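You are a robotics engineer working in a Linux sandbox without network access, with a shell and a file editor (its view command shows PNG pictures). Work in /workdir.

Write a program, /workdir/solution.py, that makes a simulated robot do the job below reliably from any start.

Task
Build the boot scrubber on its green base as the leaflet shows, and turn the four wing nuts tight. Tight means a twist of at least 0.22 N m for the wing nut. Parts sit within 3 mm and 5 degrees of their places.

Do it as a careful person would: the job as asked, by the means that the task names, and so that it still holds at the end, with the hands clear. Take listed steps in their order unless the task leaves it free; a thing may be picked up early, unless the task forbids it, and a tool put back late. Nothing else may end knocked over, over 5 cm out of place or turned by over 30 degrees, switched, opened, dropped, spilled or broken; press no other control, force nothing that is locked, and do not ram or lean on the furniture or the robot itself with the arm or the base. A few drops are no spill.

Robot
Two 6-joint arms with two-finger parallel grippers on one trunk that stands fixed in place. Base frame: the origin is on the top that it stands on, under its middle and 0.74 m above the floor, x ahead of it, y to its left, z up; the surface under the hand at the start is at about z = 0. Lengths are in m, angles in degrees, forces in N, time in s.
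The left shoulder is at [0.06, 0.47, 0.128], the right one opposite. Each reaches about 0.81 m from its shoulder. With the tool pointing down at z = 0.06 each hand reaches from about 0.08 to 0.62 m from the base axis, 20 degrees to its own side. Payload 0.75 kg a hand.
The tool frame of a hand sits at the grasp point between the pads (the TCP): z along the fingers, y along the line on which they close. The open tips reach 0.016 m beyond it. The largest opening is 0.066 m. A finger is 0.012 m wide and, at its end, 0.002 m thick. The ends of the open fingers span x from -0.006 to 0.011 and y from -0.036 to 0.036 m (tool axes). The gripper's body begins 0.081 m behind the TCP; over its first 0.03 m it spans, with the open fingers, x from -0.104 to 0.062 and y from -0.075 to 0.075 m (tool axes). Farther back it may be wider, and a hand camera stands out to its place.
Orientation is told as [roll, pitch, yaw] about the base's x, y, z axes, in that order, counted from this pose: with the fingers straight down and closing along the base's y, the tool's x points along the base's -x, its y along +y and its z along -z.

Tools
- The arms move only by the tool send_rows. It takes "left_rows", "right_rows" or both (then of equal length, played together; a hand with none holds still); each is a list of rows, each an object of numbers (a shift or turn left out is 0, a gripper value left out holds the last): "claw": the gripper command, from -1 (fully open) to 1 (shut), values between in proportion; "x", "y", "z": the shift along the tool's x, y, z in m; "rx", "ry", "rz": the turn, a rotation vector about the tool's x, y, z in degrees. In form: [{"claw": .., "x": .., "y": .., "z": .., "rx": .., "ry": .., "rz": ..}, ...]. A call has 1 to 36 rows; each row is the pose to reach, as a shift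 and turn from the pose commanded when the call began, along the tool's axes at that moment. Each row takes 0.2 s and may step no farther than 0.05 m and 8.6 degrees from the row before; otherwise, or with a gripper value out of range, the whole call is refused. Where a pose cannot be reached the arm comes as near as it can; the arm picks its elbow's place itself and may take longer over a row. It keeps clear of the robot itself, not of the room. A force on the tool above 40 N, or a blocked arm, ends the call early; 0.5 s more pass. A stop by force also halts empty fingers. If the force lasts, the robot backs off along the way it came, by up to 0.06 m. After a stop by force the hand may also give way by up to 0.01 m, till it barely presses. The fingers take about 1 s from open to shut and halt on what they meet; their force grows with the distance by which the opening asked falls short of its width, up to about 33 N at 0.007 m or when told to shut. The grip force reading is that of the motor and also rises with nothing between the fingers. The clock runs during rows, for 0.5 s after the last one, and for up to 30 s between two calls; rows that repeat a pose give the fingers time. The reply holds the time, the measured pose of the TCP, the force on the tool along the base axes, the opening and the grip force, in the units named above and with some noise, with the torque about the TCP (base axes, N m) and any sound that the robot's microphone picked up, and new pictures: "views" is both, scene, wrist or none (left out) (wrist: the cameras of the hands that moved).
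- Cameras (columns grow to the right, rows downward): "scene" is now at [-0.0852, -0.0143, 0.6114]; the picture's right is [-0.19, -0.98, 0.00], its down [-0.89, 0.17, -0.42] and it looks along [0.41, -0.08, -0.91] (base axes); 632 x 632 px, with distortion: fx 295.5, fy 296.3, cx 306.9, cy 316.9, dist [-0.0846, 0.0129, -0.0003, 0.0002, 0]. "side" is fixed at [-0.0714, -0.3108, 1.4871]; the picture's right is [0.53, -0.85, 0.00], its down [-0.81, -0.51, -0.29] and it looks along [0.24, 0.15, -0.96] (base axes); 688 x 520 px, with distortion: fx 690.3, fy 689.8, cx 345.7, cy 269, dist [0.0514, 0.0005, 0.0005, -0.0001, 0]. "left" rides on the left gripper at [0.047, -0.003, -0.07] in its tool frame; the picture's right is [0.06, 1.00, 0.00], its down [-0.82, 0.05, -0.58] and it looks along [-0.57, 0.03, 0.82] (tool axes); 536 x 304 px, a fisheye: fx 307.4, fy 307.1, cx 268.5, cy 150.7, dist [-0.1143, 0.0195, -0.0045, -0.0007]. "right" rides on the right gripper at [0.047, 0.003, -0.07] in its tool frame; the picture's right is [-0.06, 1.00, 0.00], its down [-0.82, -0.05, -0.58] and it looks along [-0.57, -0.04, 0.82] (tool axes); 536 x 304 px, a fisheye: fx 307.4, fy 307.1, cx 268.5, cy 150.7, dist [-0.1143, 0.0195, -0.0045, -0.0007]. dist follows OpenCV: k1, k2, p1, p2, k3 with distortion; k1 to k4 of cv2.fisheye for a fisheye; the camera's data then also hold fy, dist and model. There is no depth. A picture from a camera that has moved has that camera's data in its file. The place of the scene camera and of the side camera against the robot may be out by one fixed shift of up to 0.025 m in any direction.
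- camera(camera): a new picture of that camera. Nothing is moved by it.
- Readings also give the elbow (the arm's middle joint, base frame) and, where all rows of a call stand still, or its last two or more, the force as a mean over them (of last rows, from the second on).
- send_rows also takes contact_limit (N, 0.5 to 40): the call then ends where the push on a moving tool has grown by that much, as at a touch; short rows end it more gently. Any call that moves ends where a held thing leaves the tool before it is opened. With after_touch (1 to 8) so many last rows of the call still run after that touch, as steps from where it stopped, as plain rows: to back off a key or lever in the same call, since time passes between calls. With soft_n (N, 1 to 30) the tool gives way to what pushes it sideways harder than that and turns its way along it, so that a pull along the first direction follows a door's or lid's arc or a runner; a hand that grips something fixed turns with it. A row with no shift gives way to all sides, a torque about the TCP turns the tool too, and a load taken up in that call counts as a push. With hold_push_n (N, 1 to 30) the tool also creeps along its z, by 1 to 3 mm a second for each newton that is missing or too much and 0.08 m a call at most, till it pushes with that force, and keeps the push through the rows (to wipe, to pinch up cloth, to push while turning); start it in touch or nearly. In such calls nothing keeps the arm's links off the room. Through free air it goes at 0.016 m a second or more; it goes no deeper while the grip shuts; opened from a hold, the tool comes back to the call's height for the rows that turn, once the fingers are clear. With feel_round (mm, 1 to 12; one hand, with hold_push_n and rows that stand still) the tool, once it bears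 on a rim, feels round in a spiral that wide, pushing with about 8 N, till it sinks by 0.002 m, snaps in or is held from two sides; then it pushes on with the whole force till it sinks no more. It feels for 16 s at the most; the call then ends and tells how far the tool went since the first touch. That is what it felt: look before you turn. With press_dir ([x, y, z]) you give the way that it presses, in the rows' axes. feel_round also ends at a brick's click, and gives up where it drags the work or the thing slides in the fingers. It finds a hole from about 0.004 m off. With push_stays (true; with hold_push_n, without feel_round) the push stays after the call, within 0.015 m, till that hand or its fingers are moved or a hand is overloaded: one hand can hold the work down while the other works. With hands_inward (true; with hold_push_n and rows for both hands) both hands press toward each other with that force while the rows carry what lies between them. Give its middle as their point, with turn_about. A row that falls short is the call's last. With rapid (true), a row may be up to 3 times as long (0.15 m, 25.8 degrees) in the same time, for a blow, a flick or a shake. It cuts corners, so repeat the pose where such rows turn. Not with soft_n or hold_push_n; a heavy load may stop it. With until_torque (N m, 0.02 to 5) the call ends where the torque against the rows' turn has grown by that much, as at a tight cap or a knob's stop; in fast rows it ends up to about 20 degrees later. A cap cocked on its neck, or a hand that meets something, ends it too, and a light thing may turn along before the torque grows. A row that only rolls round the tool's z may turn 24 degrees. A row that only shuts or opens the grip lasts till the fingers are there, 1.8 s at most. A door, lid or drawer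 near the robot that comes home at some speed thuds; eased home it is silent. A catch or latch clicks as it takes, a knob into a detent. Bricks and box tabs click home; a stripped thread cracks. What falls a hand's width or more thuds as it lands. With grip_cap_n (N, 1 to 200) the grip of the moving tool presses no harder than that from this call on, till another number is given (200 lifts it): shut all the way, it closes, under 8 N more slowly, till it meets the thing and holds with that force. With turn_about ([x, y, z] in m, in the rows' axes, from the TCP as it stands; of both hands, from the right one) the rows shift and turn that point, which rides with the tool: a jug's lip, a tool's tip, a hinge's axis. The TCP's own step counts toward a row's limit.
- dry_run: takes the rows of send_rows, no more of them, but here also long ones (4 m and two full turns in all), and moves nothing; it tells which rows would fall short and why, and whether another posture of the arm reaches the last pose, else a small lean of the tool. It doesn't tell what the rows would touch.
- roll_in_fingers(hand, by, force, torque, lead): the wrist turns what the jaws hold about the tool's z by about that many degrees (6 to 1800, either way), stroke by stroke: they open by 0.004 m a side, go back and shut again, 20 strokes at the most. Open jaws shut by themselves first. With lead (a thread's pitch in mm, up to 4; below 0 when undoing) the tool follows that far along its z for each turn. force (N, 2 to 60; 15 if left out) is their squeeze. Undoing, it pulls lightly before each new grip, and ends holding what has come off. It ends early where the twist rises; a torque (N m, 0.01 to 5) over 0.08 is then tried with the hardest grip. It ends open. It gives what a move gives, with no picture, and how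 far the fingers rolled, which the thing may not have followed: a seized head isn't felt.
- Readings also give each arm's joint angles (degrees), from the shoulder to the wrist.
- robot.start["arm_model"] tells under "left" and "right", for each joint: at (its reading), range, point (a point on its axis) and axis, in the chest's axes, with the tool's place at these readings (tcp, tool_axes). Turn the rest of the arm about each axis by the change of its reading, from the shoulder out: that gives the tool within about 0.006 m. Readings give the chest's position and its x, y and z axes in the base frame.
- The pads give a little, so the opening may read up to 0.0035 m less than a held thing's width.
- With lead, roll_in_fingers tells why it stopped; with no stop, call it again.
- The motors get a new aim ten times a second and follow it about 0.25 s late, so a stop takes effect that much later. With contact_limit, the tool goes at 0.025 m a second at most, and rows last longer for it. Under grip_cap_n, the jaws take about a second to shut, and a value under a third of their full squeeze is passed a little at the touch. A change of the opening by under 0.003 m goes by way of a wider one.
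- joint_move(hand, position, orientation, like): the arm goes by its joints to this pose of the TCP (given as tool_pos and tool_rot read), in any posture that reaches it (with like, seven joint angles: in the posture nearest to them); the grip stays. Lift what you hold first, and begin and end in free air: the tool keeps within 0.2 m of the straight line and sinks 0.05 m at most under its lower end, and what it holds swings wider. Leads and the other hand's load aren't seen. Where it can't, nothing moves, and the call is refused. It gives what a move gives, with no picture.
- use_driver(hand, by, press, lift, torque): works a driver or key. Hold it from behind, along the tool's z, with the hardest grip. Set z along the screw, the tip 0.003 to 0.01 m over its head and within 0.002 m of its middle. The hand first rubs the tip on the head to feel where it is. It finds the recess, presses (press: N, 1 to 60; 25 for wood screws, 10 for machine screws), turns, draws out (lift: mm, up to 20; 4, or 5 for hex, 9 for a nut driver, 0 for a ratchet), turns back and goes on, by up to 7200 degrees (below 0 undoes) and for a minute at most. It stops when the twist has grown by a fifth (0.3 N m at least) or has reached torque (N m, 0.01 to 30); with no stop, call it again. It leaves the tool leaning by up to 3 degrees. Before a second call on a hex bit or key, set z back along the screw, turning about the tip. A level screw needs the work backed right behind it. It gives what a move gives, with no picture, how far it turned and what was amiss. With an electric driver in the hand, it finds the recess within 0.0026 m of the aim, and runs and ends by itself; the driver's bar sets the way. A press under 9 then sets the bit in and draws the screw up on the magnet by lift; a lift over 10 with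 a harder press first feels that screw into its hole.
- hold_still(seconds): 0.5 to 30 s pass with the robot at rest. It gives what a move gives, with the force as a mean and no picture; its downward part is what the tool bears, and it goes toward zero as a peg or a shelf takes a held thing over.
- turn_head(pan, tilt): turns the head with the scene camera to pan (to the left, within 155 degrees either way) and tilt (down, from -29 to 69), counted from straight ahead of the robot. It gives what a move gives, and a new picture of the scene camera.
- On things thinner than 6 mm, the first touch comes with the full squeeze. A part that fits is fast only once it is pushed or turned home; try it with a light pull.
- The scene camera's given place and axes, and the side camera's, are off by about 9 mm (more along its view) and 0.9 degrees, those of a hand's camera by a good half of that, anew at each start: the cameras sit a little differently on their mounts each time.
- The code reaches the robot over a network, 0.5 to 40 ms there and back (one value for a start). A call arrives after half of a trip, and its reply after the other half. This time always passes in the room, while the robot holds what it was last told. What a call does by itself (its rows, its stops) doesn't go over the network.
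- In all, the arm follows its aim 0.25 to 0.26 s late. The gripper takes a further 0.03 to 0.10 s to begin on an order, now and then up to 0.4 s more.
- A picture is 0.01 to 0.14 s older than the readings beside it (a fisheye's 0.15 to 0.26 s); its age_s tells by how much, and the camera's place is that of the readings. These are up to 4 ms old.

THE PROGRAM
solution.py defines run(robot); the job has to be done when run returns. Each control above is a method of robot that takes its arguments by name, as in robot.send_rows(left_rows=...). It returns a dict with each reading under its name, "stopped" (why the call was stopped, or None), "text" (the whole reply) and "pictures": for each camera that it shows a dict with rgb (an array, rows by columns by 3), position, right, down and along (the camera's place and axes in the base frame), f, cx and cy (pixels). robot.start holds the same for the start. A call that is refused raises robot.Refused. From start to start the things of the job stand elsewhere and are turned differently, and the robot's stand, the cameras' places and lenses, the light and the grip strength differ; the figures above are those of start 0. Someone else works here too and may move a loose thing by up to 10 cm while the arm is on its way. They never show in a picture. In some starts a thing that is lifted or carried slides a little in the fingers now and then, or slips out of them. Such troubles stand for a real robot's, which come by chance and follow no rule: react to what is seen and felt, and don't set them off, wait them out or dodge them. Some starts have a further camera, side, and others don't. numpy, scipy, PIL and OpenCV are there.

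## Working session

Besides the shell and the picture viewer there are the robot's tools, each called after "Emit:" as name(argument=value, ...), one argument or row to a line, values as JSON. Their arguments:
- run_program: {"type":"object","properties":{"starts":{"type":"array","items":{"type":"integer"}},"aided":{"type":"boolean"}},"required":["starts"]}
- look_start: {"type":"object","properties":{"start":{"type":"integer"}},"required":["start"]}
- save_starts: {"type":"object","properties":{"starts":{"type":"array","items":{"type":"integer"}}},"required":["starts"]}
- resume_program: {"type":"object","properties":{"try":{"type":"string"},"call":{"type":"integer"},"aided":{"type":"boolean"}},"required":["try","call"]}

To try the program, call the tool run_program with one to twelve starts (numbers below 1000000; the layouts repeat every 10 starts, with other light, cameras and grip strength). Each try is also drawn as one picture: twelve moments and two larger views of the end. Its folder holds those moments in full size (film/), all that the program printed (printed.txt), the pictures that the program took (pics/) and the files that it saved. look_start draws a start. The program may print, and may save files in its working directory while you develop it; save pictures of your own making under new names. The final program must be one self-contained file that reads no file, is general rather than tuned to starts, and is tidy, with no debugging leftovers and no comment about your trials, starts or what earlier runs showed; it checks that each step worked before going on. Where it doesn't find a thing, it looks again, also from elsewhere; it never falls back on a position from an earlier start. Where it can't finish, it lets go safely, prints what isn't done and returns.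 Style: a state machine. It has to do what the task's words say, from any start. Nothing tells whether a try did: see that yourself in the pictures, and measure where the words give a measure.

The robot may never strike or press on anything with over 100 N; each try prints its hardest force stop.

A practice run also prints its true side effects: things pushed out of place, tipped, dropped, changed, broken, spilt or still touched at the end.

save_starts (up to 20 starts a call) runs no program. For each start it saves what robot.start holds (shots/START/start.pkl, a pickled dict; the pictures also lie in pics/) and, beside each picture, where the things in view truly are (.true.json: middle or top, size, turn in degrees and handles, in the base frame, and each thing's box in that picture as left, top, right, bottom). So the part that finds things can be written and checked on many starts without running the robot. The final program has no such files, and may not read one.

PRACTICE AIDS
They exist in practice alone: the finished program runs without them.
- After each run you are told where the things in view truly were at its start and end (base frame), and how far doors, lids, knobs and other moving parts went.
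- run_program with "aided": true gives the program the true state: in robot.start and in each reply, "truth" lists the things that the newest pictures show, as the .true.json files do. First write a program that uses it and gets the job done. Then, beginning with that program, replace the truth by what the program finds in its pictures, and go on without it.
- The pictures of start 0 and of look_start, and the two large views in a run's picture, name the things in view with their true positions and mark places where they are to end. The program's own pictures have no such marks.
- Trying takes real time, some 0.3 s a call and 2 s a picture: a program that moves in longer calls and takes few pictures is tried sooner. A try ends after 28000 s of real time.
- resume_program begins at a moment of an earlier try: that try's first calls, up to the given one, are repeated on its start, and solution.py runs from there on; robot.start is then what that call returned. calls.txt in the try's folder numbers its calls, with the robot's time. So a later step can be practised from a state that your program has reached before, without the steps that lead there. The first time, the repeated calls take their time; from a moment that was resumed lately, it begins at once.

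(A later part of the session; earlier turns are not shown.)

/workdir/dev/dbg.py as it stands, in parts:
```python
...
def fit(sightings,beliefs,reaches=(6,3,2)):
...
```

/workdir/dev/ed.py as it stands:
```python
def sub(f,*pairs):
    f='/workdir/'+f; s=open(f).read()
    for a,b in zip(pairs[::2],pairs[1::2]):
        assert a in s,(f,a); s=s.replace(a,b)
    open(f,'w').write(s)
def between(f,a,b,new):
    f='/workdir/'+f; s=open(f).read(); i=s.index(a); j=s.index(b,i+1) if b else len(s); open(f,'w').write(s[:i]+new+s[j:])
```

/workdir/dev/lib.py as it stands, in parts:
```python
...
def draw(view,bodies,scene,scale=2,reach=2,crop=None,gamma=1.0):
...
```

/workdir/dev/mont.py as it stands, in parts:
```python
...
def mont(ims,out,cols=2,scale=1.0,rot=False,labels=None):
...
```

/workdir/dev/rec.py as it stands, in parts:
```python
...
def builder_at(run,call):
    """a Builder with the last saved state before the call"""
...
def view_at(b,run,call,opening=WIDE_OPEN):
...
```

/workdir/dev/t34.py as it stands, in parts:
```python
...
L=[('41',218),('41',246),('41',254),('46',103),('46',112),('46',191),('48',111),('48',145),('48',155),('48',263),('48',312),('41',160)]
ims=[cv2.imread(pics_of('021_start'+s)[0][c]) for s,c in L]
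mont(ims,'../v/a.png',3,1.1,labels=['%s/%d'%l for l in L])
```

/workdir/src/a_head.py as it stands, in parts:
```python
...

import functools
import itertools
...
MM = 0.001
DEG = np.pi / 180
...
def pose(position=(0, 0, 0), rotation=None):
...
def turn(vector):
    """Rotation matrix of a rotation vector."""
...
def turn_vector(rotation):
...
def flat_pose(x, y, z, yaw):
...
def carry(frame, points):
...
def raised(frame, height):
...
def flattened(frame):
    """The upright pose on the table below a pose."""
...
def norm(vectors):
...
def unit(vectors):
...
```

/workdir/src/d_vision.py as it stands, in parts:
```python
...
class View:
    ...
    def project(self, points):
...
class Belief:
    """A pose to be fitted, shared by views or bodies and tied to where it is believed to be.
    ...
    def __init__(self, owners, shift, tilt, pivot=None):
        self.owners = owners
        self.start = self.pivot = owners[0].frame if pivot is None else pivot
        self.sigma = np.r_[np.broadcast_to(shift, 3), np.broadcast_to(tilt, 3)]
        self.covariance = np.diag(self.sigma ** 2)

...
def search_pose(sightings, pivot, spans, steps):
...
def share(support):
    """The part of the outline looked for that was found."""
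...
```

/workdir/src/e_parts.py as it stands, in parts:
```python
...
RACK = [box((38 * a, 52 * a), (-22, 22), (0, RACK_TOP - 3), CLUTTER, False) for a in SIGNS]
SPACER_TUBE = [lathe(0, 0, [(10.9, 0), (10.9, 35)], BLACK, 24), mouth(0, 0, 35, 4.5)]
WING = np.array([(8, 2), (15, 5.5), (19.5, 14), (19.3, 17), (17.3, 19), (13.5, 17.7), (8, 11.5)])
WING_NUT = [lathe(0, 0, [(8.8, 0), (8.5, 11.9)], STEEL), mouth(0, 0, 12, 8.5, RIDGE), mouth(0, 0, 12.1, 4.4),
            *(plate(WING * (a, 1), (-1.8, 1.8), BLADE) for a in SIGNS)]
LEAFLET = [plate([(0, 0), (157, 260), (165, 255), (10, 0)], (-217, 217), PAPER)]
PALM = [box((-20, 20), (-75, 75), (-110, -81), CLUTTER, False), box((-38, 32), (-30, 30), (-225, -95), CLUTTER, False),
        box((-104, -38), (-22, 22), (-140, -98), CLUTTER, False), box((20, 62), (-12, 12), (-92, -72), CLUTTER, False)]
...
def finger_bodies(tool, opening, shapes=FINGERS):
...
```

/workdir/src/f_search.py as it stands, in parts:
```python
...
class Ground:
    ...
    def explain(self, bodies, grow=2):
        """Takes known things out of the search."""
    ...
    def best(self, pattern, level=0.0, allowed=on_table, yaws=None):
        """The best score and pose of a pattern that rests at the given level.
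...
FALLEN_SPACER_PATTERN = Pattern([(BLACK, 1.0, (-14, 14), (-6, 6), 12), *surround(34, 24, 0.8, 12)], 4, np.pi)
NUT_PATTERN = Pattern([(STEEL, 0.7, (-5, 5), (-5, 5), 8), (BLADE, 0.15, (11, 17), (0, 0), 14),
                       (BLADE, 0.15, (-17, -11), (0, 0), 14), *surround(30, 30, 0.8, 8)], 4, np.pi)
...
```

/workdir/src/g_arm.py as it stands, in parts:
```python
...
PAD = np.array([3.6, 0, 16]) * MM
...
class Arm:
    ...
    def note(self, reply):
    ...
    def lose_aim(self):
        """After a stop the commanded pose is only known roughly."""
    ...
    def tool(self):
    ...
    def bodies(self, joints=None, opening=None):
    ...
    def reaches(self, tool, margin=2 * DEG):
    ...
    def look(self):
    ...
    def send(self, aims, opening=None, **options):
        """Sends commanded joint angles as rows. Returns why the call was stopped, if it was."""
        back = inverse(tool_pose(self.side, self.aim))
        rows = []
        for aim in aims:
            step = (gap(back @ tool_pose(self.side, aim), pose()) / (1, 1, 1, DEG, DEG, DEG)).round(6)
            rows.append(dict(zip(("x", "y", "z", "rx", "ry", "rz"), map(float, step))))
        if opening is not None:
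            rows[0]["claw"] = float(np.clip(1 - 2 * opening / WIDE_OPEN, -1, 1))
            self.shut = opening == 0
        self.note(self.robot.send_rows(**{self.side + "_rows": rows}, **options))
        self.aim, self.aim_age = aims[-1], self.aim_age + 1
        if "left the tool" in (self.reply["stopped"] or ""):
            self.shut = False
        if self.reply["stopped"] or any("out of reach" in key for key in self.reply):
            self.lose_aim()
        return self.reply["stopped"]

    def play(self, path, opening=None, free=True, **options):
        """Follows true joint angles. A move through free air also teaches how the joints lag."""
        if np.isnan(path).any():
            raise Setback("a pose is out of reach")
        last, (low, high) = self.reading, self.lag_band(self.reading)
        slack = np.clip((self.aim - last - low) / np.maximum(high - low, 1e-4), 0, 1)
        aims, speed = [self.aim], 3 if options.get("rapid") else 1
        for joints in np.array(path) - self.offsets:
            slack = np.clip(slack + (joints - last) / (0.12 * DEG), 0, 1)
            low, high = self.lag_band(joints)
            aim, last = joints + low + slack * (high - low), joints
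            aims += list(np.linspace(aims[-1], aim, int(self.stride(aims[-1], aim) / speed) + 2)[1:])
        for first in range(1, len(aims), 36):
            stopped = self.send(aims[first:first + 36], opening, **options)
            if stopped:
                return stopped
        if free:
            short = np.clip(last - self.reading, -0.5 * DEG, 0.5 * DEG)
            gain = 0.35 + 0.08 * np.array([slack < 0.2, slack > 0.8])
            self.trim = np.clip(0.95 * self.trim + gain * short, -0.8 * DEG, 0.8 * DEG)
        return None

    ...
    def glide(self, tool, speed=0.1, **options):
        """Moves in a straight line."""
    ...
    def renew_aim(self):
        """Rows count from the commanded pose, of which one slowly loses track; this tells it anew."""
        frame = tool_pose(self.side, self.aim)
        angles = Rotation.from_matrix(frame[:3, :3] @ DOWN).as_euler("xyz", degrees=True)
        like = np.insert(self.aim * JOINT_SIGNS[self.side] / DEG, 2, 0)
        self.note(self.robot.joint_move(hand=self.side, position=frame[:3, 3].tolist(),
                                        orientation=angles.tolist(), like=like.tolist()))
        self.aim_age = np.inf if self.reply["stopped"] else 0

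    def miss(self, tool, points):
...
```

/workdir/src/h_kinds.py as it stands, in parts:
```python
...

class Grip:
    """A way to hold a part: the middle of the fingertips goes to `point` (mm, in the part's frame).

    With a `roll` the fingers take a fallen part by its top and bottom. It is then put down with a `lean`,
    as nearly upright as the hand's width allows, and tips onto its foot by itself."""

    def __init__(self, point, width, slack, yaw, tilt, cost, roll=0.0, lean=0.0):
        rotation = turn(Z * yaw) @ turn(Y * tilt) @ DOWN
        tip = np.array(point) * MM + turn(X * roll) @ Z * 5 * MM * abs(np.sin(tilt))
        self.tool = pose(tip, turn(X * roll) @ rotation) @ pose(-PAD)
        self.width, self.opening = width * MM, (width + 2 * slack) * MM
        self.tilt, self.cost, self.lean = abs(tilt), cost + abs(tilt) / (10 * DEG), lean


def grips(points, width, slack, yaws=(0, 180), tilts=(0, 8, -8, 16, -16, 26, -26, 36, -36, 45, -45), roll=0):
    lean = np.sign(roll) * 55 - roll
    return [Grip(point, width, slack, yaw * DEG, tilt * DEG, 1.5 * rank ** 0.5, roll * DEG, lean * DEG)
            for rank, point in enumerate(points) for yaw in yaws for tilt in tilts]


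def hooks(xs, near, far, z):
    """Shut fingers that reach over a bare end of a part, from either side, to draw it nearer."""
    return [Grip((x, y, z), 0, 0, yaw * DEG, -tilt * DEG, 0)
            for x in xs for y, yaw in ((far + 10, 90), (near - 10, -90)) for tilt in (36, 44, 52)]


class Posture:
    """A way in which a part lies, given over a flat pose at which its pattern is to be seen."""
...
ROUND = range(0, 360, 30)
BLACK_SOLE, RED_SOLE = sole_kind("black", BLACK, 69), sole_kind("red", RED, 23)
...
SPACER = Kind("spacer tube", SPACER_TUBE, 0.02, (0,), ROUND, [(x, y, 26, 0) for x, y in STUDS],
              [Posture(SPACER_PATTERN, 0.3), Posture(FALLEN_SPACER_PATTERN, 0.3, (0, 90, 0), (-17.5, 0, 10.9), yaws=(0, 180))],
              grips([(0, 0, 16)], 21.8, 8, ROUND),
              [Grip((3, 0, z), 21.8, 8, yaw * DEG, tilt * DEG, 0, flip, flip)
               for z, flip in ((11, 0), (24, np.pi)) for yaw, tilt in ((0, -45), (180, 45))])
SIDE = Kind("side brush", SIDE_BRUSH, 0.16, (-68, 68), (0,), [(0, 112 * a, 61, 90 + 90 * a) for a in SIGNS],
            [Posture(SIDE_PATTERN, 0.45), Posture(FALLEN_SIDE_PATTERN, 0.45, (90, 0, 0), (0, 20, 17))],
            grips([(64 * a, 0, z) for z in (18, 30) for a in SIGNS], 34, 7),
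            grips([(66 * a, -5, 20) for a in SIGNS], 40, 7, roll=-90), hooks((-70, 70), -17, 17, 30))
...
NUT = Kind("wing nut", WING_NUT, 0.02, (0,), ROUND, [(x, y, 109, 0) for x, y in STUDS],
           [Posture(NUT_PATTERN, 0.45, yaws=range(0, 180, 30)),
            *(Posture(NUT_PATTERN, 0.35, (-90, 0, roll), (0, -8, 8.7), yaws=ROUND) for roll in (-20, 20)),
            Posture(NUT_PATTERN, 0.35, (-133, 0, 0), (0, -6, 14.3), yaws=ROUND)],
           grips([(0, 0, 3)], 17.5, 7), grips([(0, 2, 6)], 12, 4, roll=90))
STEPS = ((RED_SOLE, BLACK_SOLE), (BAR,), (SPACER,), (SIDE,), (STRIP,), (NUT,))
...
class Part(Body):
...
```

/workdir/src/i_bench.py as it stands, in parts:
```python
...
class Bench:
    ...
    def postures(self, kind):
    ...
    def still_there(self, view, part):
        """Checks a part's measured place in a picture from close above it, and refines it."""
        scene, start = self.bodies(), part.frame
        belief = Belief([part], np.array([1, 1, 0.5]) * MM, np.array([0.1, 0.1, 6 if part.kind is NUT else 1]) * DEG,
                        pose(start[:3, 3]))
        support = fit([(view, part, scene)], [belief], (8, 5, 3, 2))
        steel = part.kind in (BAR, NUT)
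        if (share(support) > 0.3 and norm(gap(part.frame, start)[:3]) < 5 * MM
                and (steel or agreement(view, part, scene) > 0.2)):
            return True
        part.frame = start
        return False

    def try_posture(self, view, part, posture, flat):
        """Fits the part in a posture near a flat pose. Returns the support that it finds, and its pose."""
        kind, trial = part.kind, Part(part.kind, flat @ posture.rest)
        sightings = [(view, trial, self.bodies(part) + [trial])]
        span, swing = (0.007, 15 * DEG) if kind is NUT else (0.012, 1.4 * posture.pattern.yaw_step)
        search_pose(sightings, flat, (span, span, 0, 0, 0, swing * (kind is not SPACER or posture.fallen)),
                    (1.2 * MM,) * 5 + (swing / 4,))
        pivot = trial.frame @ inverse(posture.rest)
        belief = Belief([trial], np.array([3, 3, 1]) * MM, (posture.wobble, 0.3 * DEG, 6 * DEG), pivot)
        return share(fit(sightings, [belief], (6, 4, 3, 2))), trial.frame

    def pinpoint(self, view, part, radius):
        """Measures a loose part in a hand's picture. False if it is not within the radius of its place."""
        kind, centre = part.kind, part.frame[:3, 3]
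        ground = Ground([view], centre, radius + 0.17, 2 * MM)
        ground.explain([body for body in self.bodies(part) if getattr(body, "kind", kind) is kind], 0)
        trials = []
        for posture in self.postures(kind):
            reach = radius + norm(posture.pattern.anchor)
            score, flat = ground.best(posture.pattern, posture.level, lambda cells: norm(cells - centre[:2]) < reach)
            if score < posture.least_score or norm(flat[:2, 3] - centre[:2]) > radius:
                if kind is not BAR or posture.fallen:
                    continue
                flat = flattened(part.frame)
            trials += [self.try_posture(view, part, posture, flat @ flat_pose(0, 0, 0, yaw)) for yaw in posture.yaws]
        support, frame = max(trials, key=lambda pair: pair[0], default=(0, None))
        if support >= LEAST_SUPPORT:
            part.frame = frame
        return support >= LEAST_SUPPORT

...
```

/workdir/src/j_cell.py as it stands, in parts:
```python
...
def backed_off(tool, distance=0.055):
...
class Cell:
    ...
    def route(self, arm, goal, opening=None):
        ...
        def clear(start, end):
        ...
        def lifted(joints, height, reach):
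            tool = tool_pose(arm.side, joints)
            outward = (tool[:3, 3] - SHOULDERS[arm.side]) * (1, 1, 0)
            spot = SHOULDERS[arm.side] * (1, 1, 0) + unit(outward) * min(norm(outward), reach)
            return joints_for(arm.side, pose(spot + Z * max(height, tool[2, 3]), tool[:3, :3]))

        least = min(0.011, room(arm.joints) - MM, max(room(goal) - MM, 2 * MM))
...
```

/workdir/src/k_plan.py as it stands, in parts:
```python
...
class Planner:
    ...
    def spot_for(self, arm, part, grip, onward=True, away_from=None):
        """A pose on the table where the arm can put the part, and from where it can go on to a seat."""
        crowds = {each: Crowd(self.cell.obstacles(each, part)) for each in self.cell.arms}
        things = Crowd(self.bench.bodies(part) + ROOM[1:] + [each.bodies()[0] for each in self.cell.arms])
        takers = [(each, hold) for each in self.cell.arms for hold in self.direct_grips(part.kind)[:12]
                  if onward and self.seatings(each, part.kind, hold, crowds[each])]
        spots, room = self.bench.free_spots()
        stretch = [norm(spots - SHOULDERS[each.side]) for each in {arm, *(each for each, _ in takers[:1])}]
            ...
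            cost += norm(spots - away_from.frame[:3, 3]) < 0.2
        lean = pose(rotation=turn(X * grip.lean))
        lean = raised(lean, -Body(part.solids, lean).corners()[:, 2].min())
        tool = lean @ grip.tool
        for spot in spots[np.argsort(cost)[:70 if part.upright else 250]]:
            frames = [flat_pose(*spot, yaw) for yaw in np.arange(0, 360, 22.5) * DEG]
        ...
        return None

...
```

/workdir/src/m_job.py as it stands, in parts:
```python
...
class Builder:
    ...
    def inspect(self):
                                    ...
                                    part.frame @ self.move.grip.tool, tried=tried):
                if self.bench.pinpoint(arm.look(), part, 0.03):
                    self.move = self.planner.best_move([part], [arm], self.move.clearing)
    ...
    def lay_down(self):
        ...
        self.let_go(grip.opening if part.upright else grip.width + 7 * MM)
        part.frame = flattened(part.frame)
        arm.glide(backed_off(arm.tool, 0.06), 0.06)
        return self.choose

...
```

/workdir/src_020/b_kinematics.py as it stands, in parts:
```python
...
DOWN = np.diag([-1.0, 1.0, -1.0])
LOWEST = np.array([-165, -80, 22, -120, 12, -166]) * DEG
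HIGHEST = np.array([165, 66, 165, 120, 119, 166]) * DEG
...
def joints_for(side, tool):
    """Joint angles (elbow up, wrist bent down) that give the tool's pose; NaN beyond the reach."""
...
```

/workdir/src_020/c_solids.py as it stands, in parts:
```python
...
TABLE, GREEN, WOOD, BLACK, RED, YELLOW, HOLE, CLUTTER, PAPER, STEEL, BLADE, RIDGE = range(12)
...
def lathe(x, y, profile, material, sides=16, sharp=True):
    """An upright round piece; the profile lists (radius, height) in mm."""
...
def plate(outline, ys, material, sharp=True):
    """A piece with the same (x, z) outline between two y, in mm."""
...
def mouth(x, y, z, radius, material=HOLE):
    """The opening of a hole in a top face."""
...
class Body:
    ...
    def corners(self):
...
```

```bash
cd /workdir/dev; cat > p1.py <<'E'
from ed import *
sub('src/g_arm.py',
'''        if self.reply["stopped"] or any("out of reach" in key for key in self.reply):
            self.lose_aim()
        return self.reply["stopped"]
''','''        if self.reply["stopped"] or any("out of reach" in key for key in self.reply):
            self.lose_aim()
        return self.reply["stopped"]
''',
'''            if stopped:
                return stopped
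        if free:''','''            if stopped or (self.aim is not aims[first:first + 36][-1] and first + 36 < len(aims)):
                return stopped or "out of reach"
        if free:''',
'''        self.note(self.robot.joint_move(hand=self.side, position=frame[:3, 3].tolist(),
                                        orientation=angles.tolist(), like=like.tolist()))
        self.aim_age = np.inf if self.reply["stopped"] else 0
''','''        with contextlib.suppress(self.robot.Refused):
            self.note(self.robot.joint_move(hand=self.side, position=frame[:3, 3].tolist(),
                                            orientation=angles.tolist(), like=like.tolist()))
            self.aim_age = np.inf if self.reply["stopped"] else 0
''')
sub('src/g_arm.py','''        for first in range(1, len(aims), 36):
            stopped = self.send(aims[first:first + 36], opening, **options)
            if stopped or (self.aim is not aims[first:first + 36][-1] and first + 36 < len(aims)):
                return stopped or "out of reach"
''','''        for first in range(1, len(aims), 36):
            if self.aim is not aims[first - 1]:
                return "out of reach"
            if self.send(aims[first:first + 36], opening, **options):
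                return self.reply["stopped"]
''')
sub('src/a_head.py','import functools','import contextlib\nimport functools')
sub('src/j_cell.py','''            return joints_for(arm.side, pose(spot + Z * max(height, tool[2, 3]), tool[:3, :3]))
''','''            joints = joints_for(arm.side, pose(spot + Z * max(height, tool[2, 3]), tool[:3, :3]))
            return np.clip(joints - arm.offsets, LOWEST, HIGHEST) + arm.offsets
''')
sub('src/e_parts.py','''            *(plate(WING * (a, 1), (-1.8, 1.8), BLADE) for a in SIGNS)]''',
'''            *(plate(WING * (a, 1), (-1.8, 1.8), BLADE) for a in SIGNS),
            *(plate(np.r_[WING[i:i + 2], WING[i:i + 2] + (0, 0.15)] * (a, 1), (-1.8, 1.8), RIDGE)
              for a in SIGNS for i in (4, 5))]''',
'mouth(0, 0, 35, 4.5)]','*(mouth(0, 0, z, 4.5) for z in (0, 35))]')
sub('src/i_bench.py','''        belief = Belief([part], np.array([1, 1, 0.5]) * MM, np.array([0.1, 0.1, 6 if part.kind is NUT else 1]) * DEG,
                        pose(start[:3, 3]))
        support = fit([(view, part, scene)], [belief], (8, 5, 3, 2))
''','''        sightings, small = [(view, part, scene)], len(part.kind.holes) == 1
        if small:
            search_pose(sightings, pose(start[:3, 3]), (3 * MM, 3 * MM, 0, 0, 0, 24 * DEG), (0.75 * MM,) * 5 + (2 * DEG,))
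        belief = Belief([part], np.array([1, 1, 0.5]) * MM, np.array([0.1, 0.1, 4 if small else 1]) * DEG,
                        pose(part.frame[:3, 3]))
        support = fit(sightings, [belief], (3, 2) if small else (8, 5, 3, 2))
''',
'span, swing = (0.007, 15 * DEG) if kind is NUT else','span, swing = (0.01, 15 * DEG) if len(kind.holes) == 1 else',
'''    def pinpoint(self, view, part, radius):
        """Measures a loose part in a hand's picture. False if it is not within the radius of its place."""
        kind, centre = part.kind, part.frame[:3, 3]
''','''    def pinpoint(self, view, part):
        """Measures a loose part in a hand's picture. False if it is not near its place."""
        kind, centre = part.kind, part.frame[:3, 3]
        radius = 0.05 if kind in self.upset else 0.03
''','if score < posture.least_score or norm(flat','if score < 0.7 * posture.least_score or norm(flat')
sub('src/m_job.py','pinpoint(arm.look(), part, 0.03)','pinpoint(arm.look(), part)')
E
python3 p1.py; cat > t35.py <<'E'
from rec import *
L=[('41',218,SIDE,(111,-13)),('46',103,NUT,(111,-60)),('46',112,NUT,(111,-60)),('48',109,NUT,(171,-88)),('48',111,NUT,(171,-88)),('48',145,SPACER,(101,-74)),('48',155,SPACER,(73,-32)),('48',163,SPACER,(73,-32)),('48',263,NUT,(113,-100)),('48',265,NUT,(113,-100)),('48',312,RED_SOLE,(291,96)),('48',314,RED_SOLE,(291,96)),('41',160,SPACER,(147,-2)),('41',169,SPACER,(147,-2)),('48',326,NUT,(171,-84)),('48',360,NUT,(113,-100)),('48',362,NUT,(113,-100)),('48',370,NUT,(171,-84))]
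ims=[];labs=[]
_tp=Bench.try_posture; R=[]
def tp(B,v,p,posture,flat):
    r=_tp(B,v,p,posture,flat); R.append((p.kind.postures.index(posture),r[0])); return r
Bench.try_posture=tp
for s,c,kind,xy in L:
    run='021_start'+s; b=builder_at(run,c); B=b.bench; v,arm=view_at(b,run,c); R.clear(); t=time.time()
    B.parts=[p for p in B.parts if p.kind is not kind or norm(p.frame[:2,3]-np.array(xy)*MM)>0.025]; B.upset={kind}
    part=Part(kind,flat_pose(*np.array(xy)*MM,0,0)); B.parts.append(part)
    ok=B.pinpoint(v,part); print(s,c,kind.name,ok,(part.frame[:3,3]*1e3).round(1),Rotation.from_matrix(part.frame[:3,:3]).as_euler('ZXY',degrees=True).round(),{i:round(max(x for j,x in R if j==i),2) for i,_ in R},'%.1fs'%(time.time()-t))
    x,y=v.project(part.frame[:3,3]); h=55 if len(kind.holes)==1 else 165; ims.append(draw(v,[part],B.bodies(),165/h,crop=(x-h,y-h,x+h,y+h))); labs.append('%s/%d'%(s,c))
mont(ims,'../v/a.png',6,labels=labs)
E
python3 t35.py
```

```text
41 218 side brush True [108.8 -10.5   0.2] [-95.  -0.   0.] {0: np.float64(0.38), 1: np.float64(0.16)} 0.3s
46 103 wing nut True [106.3 -63.9  14.3] [131. -47. 180.] {0: np.float64(0.27), 1: np.float64(0.38), 2: np.float64(0.42), 3: np.float64(0.45)} 2.5s
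46 112 wing nut True [109.  -62.1   8.7] [-78. -70. -90.] {0: np.float64(0.27), 1: np.float64(0.48), 2: np.float64(0.47), 3: np.float64(0.42)} 2.6s
48 109 wing nut True [173.7 -77.5   8.7] [-76. -70.  90.] {0: np.float64(0.29), 1: np.float64(0.25), 2: np.float64(0.34), 3: np.float64(0.26)} 2.5s
48 111 wing nut True [174.8 -81.3   0. ] [27. -0. -0.] {0: np.float64(0.37), 1: np.float64(0.33), 2: np.float64(0.27), 3: np.float64(0.32)} 2.3s
48 145 spacer tube True [ 92.8 -36.   10.9] [158.   0.  90.] {0: np.float64(0.14), 1: np.float64(0.81)} 0.2s
48 155 spacer tube True [ 63.4 -25.9  10.6] [-24.   0.  90.] {0: np.float64(0.25), 1: np.float64(0.75)} 0.2s
48 163 spacer tube True [123.1 -30.    0. ] [ 0. -0.  0.] {0: np.float64(0.57), 1: np.float64(0.37)} 0.2s
48 263 wing nut False [ 113. -100.    0.] [-0.  0.  0.] {} 0.0s
48 265 wing nut False [ 113. -100.    0.] [-0.  0.  0.] {} 0.0s
48 312 red sole brush False [291.  96.   0.] [-0.  0.  0.] {0: np.float64(0.08)} 0.2s
48 314 red sole brush False [291.  96.   0.] [-0.  0.  0.] {0: np.float64(0.11)} 0.1s
41 160 spacer tube True [148.9 -15.7  10.4] [94.  0. 90.] {0: np.float64(0.15), 1: np.float64(0.75)} 0.1s
41 169 spacer tube True [145.9  19.5  10.7] [-86.   0.  90.] {0: np.float64(0.12), 1: np.float64(0.61)} 0.1s
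48 326 wing nut True [169.4 -82.3   0. ] [74.  0.  0.] {0: np.float64(0.35), 1: np.float64(0.24), 2: np.float64(0.33), 3: np.float64(0.19)} 2.4s
48 360 wing nut False [ 113. -100.    0.] [-0.  0.  0.] {} 0.0s
48 362 wing nut False [ 113. -100.    0.] [-0.  0.  0.] {} 0.0s
48 370 wing nut True [172.6 -77.7   8.7] [-72. -70.  90.] {0: np.float64(0.3), 1: np.float64(0.22), 2: np.float64(0.31), 3: np.float64(0.21)} 2.5s
```

View /workdir/v/a.png

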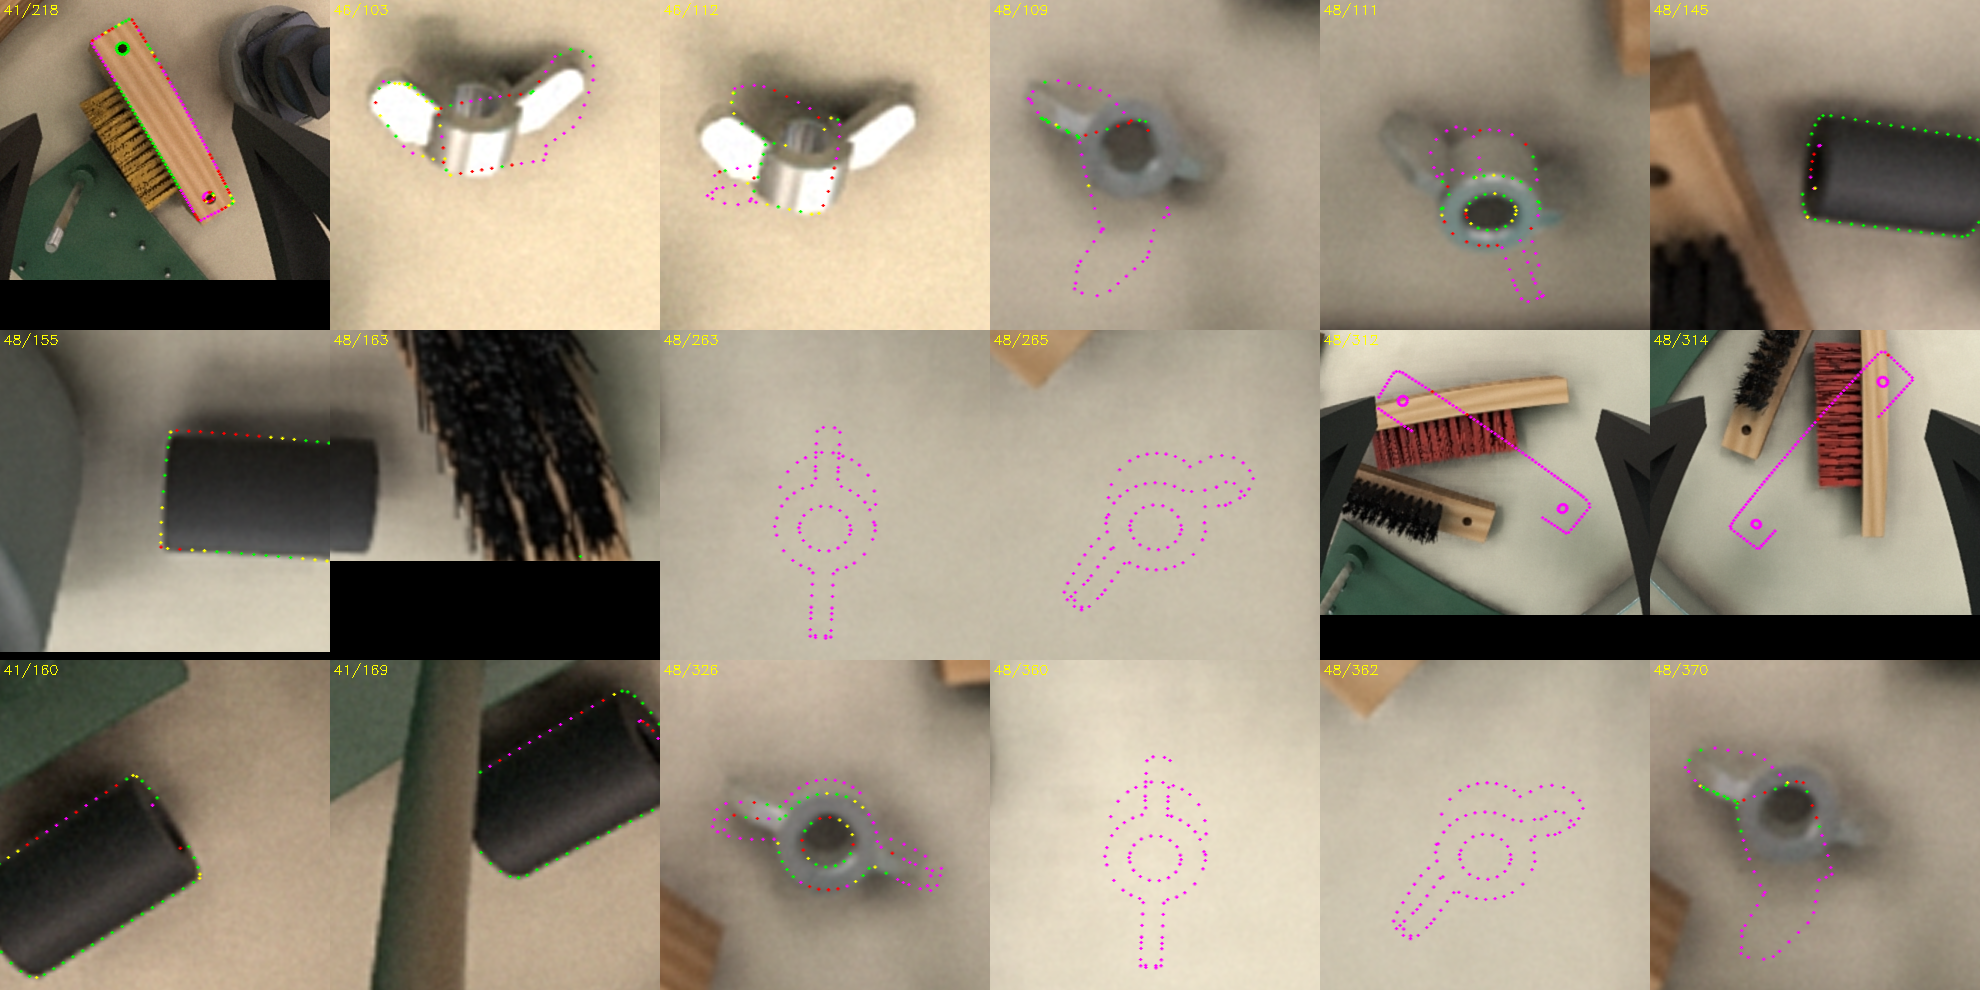

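```bash
cd /workdir/dev; cat > t36.py <<'E'
from rec import *
NUT.solids=NUT.solids+[mouth(0,0,-0.05,8.8,RIDGE),mouth(0,0,-0.15,4.4)]
def solve(run,calls,xy):
    b=builder_at(run,calls[0]); V=[view_at(b,run,c)[0] for c in calls]; res=[]
    for rx,rz in ((180,0),(-133,0),(-150,0),(-90,20),(-90,-20),(-90,0),(-70,20),(-70,-20),(-110,20),(-110,-20)):
        R=Rotation.from_euler('zyx',(rz,0,rx),degrees=True).as_matrix(); best=[]
        for yaw in range(0,360,24):
            p=Part(NUT,pose(rotation=turn(Z*yaw*DEG)@R)); c=carry(p.frame,(0,0,6*MM)); p.frame=pose((xy[0]*MM-c[0],xy[1]*MM-c[1],-p.corners()[:,2].min()))@p.frame
            S=[(v,p,[p]) for v in V]
            search_pose(S,pose(np.r_[xy,0]*MM),(0.009,0.009,0,0,0,12*DEG),(1.5*MM,)*5+(6*DEG,))
            s=fit(S,[Belief([p],np.array([2,2,1.5])*MM,6*DEG)]+[Belief([v],0.6*MM,0.05*DEG) for v in V[1:]],(4,3,2)); best.append((share(s),s[:,0].sum(),p.frame))
        best.sort(key=lambda x:-x[0]); res.append(best[0]); f=best[0][2]
        print(rx,rz,'%.2f %.0f'%best[0][:2],(f[:3,3]*1e3).round(1),Rotation.from_matrix(f[:3,:3]).as_euler('ZXZ',degrees=True).round())
    p=Part(NUT,max(res,key=lambda x:x[0])[2]); out=[]
    for v in V:
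        x,y=v.project(carry(p.frame,(0,0,8*MM))); out.append(draw(v,[p],[p],3,crop=(x-55,y-55,x+55,y+55)))
    return out
ims=solve('021_start48',[109,111,326],(172,-82))+solve('021_start46',[103,112],(110,-62))
mont(ims,'../v/a.png',5)
E
python3 t36.py
```

```text
Traceback (most recent call last):
  File "/workdir/dev/t36.py", line 18, in <module>
    ims=solve('021_start48',[109,111,326],(172,-82))+solve('021_start46',[103,112],(110,-62))
        ~~~~~^^^^^^^^^^^^^^^^^^^^^^^^^^^^^^^^^^^^^^^
  File "/workdir/dev/t36.py", line 11, in solve
    s=fit(S,[Belief([p],np.array([2,2,1.5])*MM,6*DEG)]+[Belief([v],0.6*MM,0.05*DEG) for v in V[1:]],(4,3,2)); best.append((share(s),s[:,0].sum(),p.frame))
  File "/workdir/src/d_vision.py", line 218, in fit
    vector = -np.concatenate([belief.strain() for belief in beliefs])
                              ~~~~~~~~~~~~~^^
  File "/workdir/src/d_vision.py", line 193, in strain
    return gap(inverse(self.start) @ self.pivot, pose()) / self.sigma
           ~~~^^^^^^^^^^^^^^^^^^^^^^^^^^^^^^^^^^^^^^^^^^
  File "/workdir/src/a_head.py", line 57, in gap
    return np.r_[frame[:3, 3] - other[:3, 3], turn_vector(frame[:3, :3] @ other[:3, :3].T)]
                                              ~~~~~~~~~~~^^^^^^^^^^^^^^^^^^^^^^^^^^^^^^^^^
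  File "/workdir/src/a_head.py", line 35, in turn_vector
    return Rotation.from_matrix(rotation[:3, :3]).as_rotvec()
           ~~~~~~~~~~~~~~~~~~~~^^^^^^^^^^^^^^^^^^
  File "scipy/spatial/transform/_rotation.pyx", line 1143, in scipy.spatial.transform._rotation.Rotation.from_matrix
ValueError: Non-positive determinant (left-handed or null coordinate frame) in rotation matrix 0: [[ 7.641 -4.483  5.797]
 [-4.483  2.63  -3.401]
 [ 5.797 -3.401  4.398]].
```

View /workdir/v/a.png

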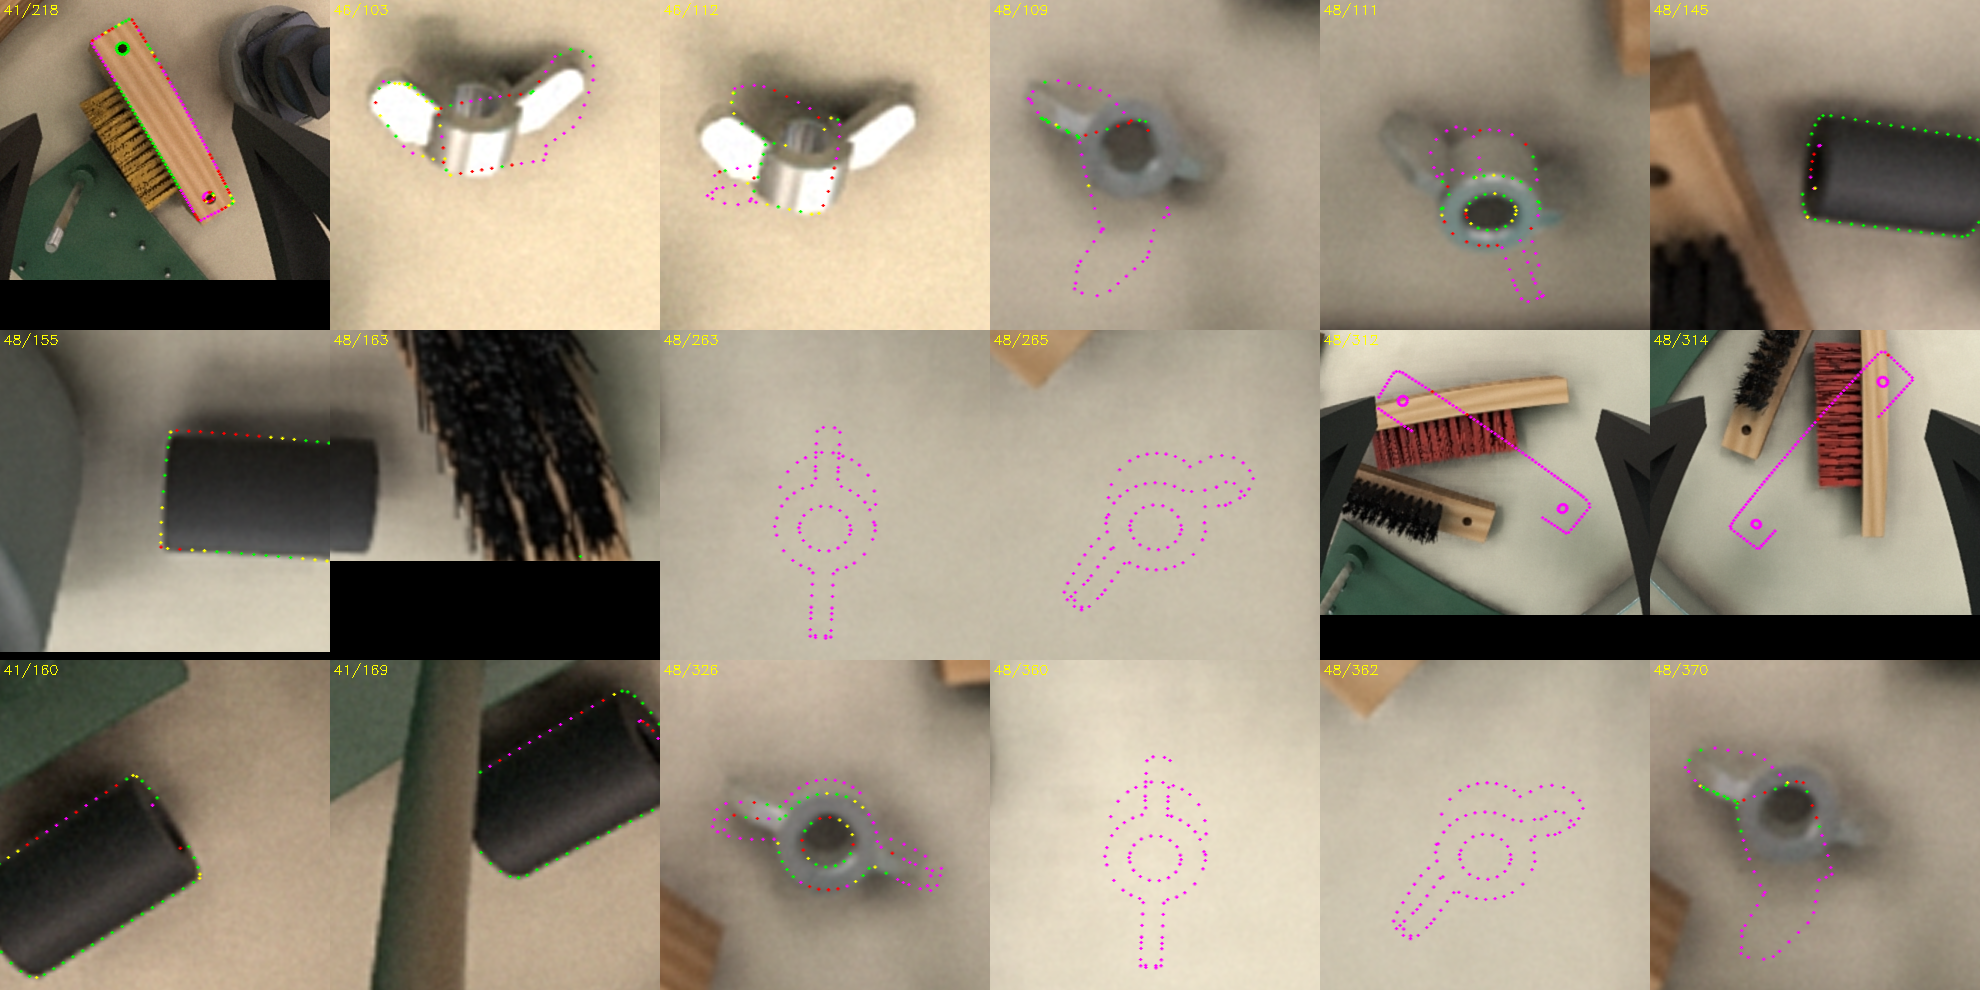

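```bash
cd /workdir/dev; python3 - <<'E'
from ed import *
sub('src/d_vision.py','''        self.start = self.pivot = owners[0].frame if pivot is None else pivot
''','''        pivot = owners[0].frame if pivot is None else pivot
        self.start = self.pivot = pose(pivot[:3, 3], turn(turn_vector(pivot)))
''')
E
sed -i 's/S=\[(v,p,\[p\]) for v in V\]/S=[(v,p,[p]) for v in V]\n            for v,f in zip(V,F): v.frame=f/; s/; res=\[\]$/; res=[]; F=[v.frame for v in V]/' t36.py; python3 t36.py
```

```text
180 0 0.47 102 [167.2 -82.7  19.8] [-165.  179.  125.]
-133 0 0.30 66 [168.5 -82.4  15.7] [122. 141. 178.]
-150 0 0.34 74 [167.8 -82.6  17.2] [ 72. 148. 179.]
-90 20 0.28 51 [173.3 -76.7   9.2] [  17.   90. -162.]
-90 -20 0.22 38 [167.5 -78.4   9.2] [ 26.  88. 160.]
-90 0 0.22 42 [166.1 -75.1   8.9] [ 25.  86. 178.]
-70 20 0.20 38 [179.  -96.7   8.5] [ 167.   70. -159.]
-70 -20 0.25 65 [178.2 -81.4   7.3] [-83.  64. 158.]
-110 20 0.23 48 [167.4 -83.4  13. ] [ 117.  117. -162.]
-110 -20 0.23 47 [177.6 -81.7  13.7] [-91. 111. 157.]
180 0 0.49 74 [115.  -56.6  18.5] [-105.  176.  -54.]
-133 0 0.46 58 [113.3 -52.9  14.5] [  81.  135. -168.]
-150 0 0.41 60 [113.1 -60.4  18. ] [ 145.  151. -175.]
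-90 20 0.58 93 [103.9 -58.6   7.8] [ 104.   88. -157.]
-90 -20 0.38 38 [110.5 -65.    8.4] [-160.   90.  161.]
-90 0 0.36 38 [105.5 -51.3   8.3] [  17.   91. -180.]
-70 20 0.51 88 [106.8 -58.    9.5] [ 108.   79. -160.]
-70 -20 0.41 48 [124.  -55.7   8.7] [-117.   68.  160.]
-110 20 0.45 74 [106.1 -55.1  13.4] [  97.  103. -157.]
-110 -20 0.39 45 [113.4 -62.7  14.2] [-169.  106.  163.]
```

View /workdir/v/a.png

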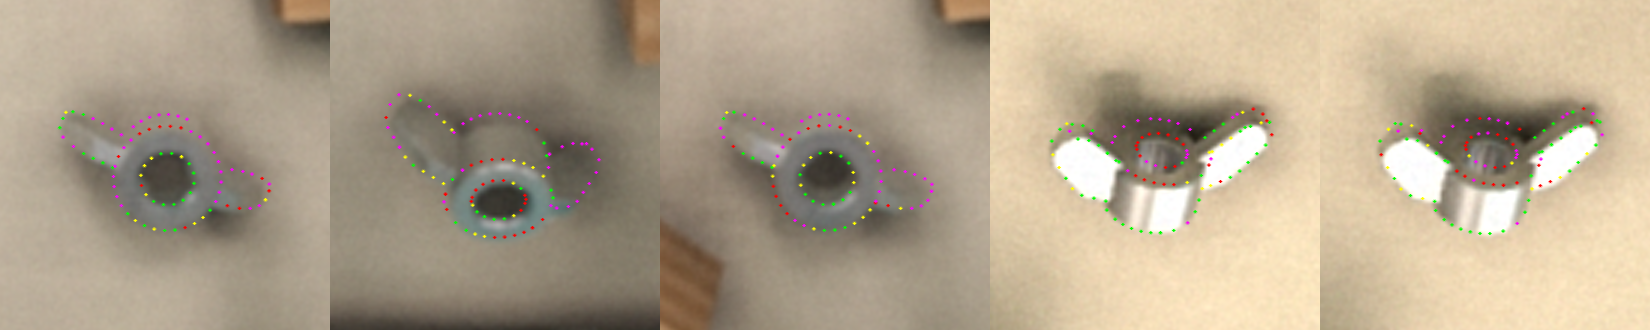

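```bash
cd /workdir/dev; cat > p2.py <<'E'
from ed import *
between('src/h_kinds.py','class Grip:','def hooks','''class Grip:
    """A way to hold a part: the middle of the fingertips goes to `point` (mm, in the part's frame).

    With a `roll` the fingers take a fallen part by its top and bottom, or from below. It is then put down
    with a `lean` (about x, then y), as nearly upright as the hand allows, and tips over by itself."""

    def __init__(self, point, width, slack, yaw, tilt, cost=0.0, roll=0, lean=(0, 0)):
        rolled = turn(X * roll * DEG)
        tip = np.array(point) * MM + rolled @ Z * 5 * MM * abs(np.sin(tilt * DEG))
        self.tool = pose(tip, rolled @ turn(Z * yaw * DEG) @ turn(Y * tilt * DEG) @ DOWN) @ pose(-PAD)
        self.width, self.opening = width * MM, (width + 2 * slack) * MM
        self.tilt, self.cost = abs(tilt) * DEG, cost + abs(tilt) / 10
        self.lean = pose(rotation=turn(Y * lean[1] * DEG) @ turn(X * lean[0] * DEG))


def grips(points, width, slack, yaws=(0, 180), roll=0):
    return [Grip(point, width, slack, yaw, tilt, 1.5 * rank ** 0.5, roll, (-roll / 3, 0))
            for rank, point in enumerate(points) for yaw in yaws
            for tilt in (0, 8, -8, 16, -16, 26, -26, 36, -36, 45, -45)]


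''')
sub('src/h_kinds.py','''    return [Grip((x, y, z), 0, 0, yaw * DEG, -tilt * DEG, 0)
''','''    return [Grip((x, y, z), 0, 0, yaw, -tilt)
''','''              [Grip((3, 0, z), 21.8, 8, yaw * DEG, tilt * DEG, 0, flip, flip)
               for z, flip in ((11, 0), (24, np.pi)) for yaw, tilt in ((0, -45), (180, 45))])''',
'''              [Grip((3, 0, z), 21.8, 8, 90 - 90 * a, -a * tilt, 0, flip, (flip, max(tilt - 58, 0)))
               for z, flip in ((12, 0), (23, 180)) for a in SIGNS for tilt in (45, 58, 68, 76)])''',
'''            *(Posture(NUT_PATTERN, 0.35, (-90, 0, roll), (0, -8, 8.7), yaws=ROUND) for roll in (-20, 20)),
            Posture(NUT_PATTERN, 0.35, (-133, 0, 0), (0, -6, 14.3), yaws=ROUND)],
           grips([(0, 0, 3)], 17.5, 7), grips([(0, 2, 6)], 12, 4, roll=90))''',
'''            *(Posture(NUT_PATTERN, 0.35, (-90, 0, roll), (0, -7, 8.4), yaws=ROUND, wobble=3) for roll in (-22, 22)),
            Posture(NUT_PATTERN, 0.35, (180, 0, 0), (0, 0, 19), yaws=range(0, 180, 30))],
           grips([(0, 0, 3)], 17.5, 7),
           grips([(0, 3, 6)], 12, 4, roll=90) + [Grip((0, 0, 11), 17.5, 7, yaw, tilt, 0, 180, (180, -2 * tilt * a))
                                                 for yaw, a in ((0, 1), (180, -1)) for tilt in (-42, 42)])''',
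'Posture(FALLEN_SPACER_PATTERN, 0.3, (0, 90, 0), (-17.5, 0, 10.9), yaws=(0, 180))','Posture(FALLEN_SPACER_PATTERN, 0.3, (0, 90, 0), (-17.5, 0, 10.9), yaws=range(0, 180, 30))')
sub('src/e_parts.py','''WING_NUT = [lathe(0, 0, [(8.8, 0), (8.5, 11.9)], STEEL), mouth(0, 0, 12, 8.5, RIDGE), mouth(0, 0, 12.1, 4.4),
''','''WING_NUT = [lathe(0, 0, [(8.8, 0.2), (8.5, 11.9)], STEEL), mouth(0, 0, 12, 8.5, RIDGE), mouth(0, 0, 12.1, 4.4),
            mouth(0, 0, 0.15, 8.7, RIDGE), mouth(0, 0, 0.05, 4.4),
''')
sub('src/k_plan.py','''        lean = pose(rotation=turn(X * grip.lean))
        lean = raised(lean, -Body(part.solids, lean).corners()[:, 2].min())
        tool = lean @ grip.tool
''','''        tool = grip.lean @ grip.tool
        hand = min(body.corners()[:, 2].min() for body in [Body(PALM, tool), *finger_bodies(tool, grip.opening)])
        lean = raised(grip.lean, -min(Body(part.solids, grip.lean).corners()[:, 2].min(), hand - MM * (not part.upright)))
        tool = lean @ grip.tool
''')
sub('src/m_job.py','''        part.frame = flattened(part.frame)
        arm.glide(backed_off(arm.tool, 0.06), 0.06)
''','''        if not part.upright:
            sideways = pose(-0.025 * unit(arm.tool[:3, 2] * (1, 1, 0.2))) @ arm.tool
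            if arm.reaches(sideways, 0):
                arm.glide(sideways, 0.02, free=False)
        part.frame = flattened(part.frame)
        arm.glide(backed_off(arm.tool, 0.055), 0.06)
''')
sub('src/i_bench.py','''        ground.explain([body for body in self.bodies(part) if getattr(body, "kind", kind) is kind], 0)
''','''        alike = (kind, BLACK_SOLE) if kind is SPACER else (kind,)
        ground.explain([body for body in self.bodies(part) if getattr(body, "kind", kind) in alike], 0)
''','span, swing = (0.01, 15 * DEG)','span, swing = (0.012, 15 * DEG)')
E
python3 p2.py; sed -i "s/^    ok=B.pinpoint/    if kind is RED_SOLE:\n        g=Ground([v],part.frame[:3,3],0.22,2*MM); print([(lambda r:(r[0],r[1][:2,3]))(g.best(p.pattern,0,lambda c:norm(c-part.frame[:2,3])<0.08)) for p in kind.postures]); ims.append(PAL[v.labels][:,100:430]); labs.append('')\n    ok=B.pinpoint/; s/round(max(x for j,x in R if j==i),2)/round(float(max(x for j,x in R if j==i)),2)/" t35.py; python3 t35.py
```

```text
41 218 side brush True [108.8 -10.5   0.2] [-95.  -0.   0.] {0: 0.38, 1: 0.16} 0.3s
46 103 wing nut True [103.7 -58.5   8.2] [ 14. -68.  89.] {0: 0.29, 1: 0.47, 2: 0.54, 3: 0.34} 3.3s
46 112 wing nut True [102.1 -57.6   8. ] [  8. -68.  87.] {0: 0.29, 1: 0.4, 2: 0.48, 3: 0.45} 3.3s
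48 109 wing nut True [167.5 -82.9  19. ] [-112.    0. -180.] {0: 0.28, 1: 0.25, 2: 0.27, 3: 0.45} 3.2s
48 111 wing nut True [168.8 -82.   19. ] [-112.    0. -180.] {0: 0.37, 1: 0.37, 2: 0.35, 3: 0.6} 3.5s
48 145 spacer tube True [ 92.9 -36.1  11. ] [159.   0.  90.] {0: 0.15, 1: 0.81} 0.5s
48 155 spacer tube True [ 95.6 -40.5   9.8] [158.  -0.  90.] {0: 0.23, 1: 0.94} 0.5s
48 163 spacer tube True [ 63.3 -27.2  10.2] [-22.   0.  90.] {0: 0.23, 1: 0.94} 0.5s
48 263 wing nut False [ 113. -100.    0.] [-0.  0.  0.] {} 0.0s
48 265 wing nut False [ 113. -100.    0.] [-0.  0.  0.] {} 0.0s
[(np.float32(0.64166677), array([0.263, 0.092])), (np.float32(0.7642857), array([0.24 , 0.112]))]
48 312 red sole brush False [291.  96.   0.] [-0.  0.  0.] {0: 0.08} 0.2s
[(np.float32(0.5583334), array([0.262, 0.093])), (np.float32(0.8446429), array([0.241, 0.115]))]
48 314 red sole brush False [291.  96.   0.] [-0.  0.  0.] {0: 0.11} 0.2s
41 160 spacer tube True [148.9 -15.7  10.5] [94. -0. 90.] {0: 0.15, 1: 0.75} 0.5s
41 169 spacer tube True [148.6 -15.4  10.7] [94. -0. 90.] {0: 0.12, 1: 0.61} 0.5s
48 326 wing nut True [167.8 -82.5  18.9] [-112.    0. -180.] {0: 0.35, 1: 0.22, 2: 0.27, 3: 0.46} 3.3s
48 360 wing nut False [ 113. -100.    0.] [-0.  0.  0.] {} 0.0s
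48 362 wing nut False [ 113. -100.    0.] [-0.  0.  0.] {} 0.0s
48 370 wing nut True [167.5 -82.7  19. ] [-112.    0. -180.] {0: 0.29, 1: 0.22, 2: 0.27, 3: 0.36} 3.2s
```

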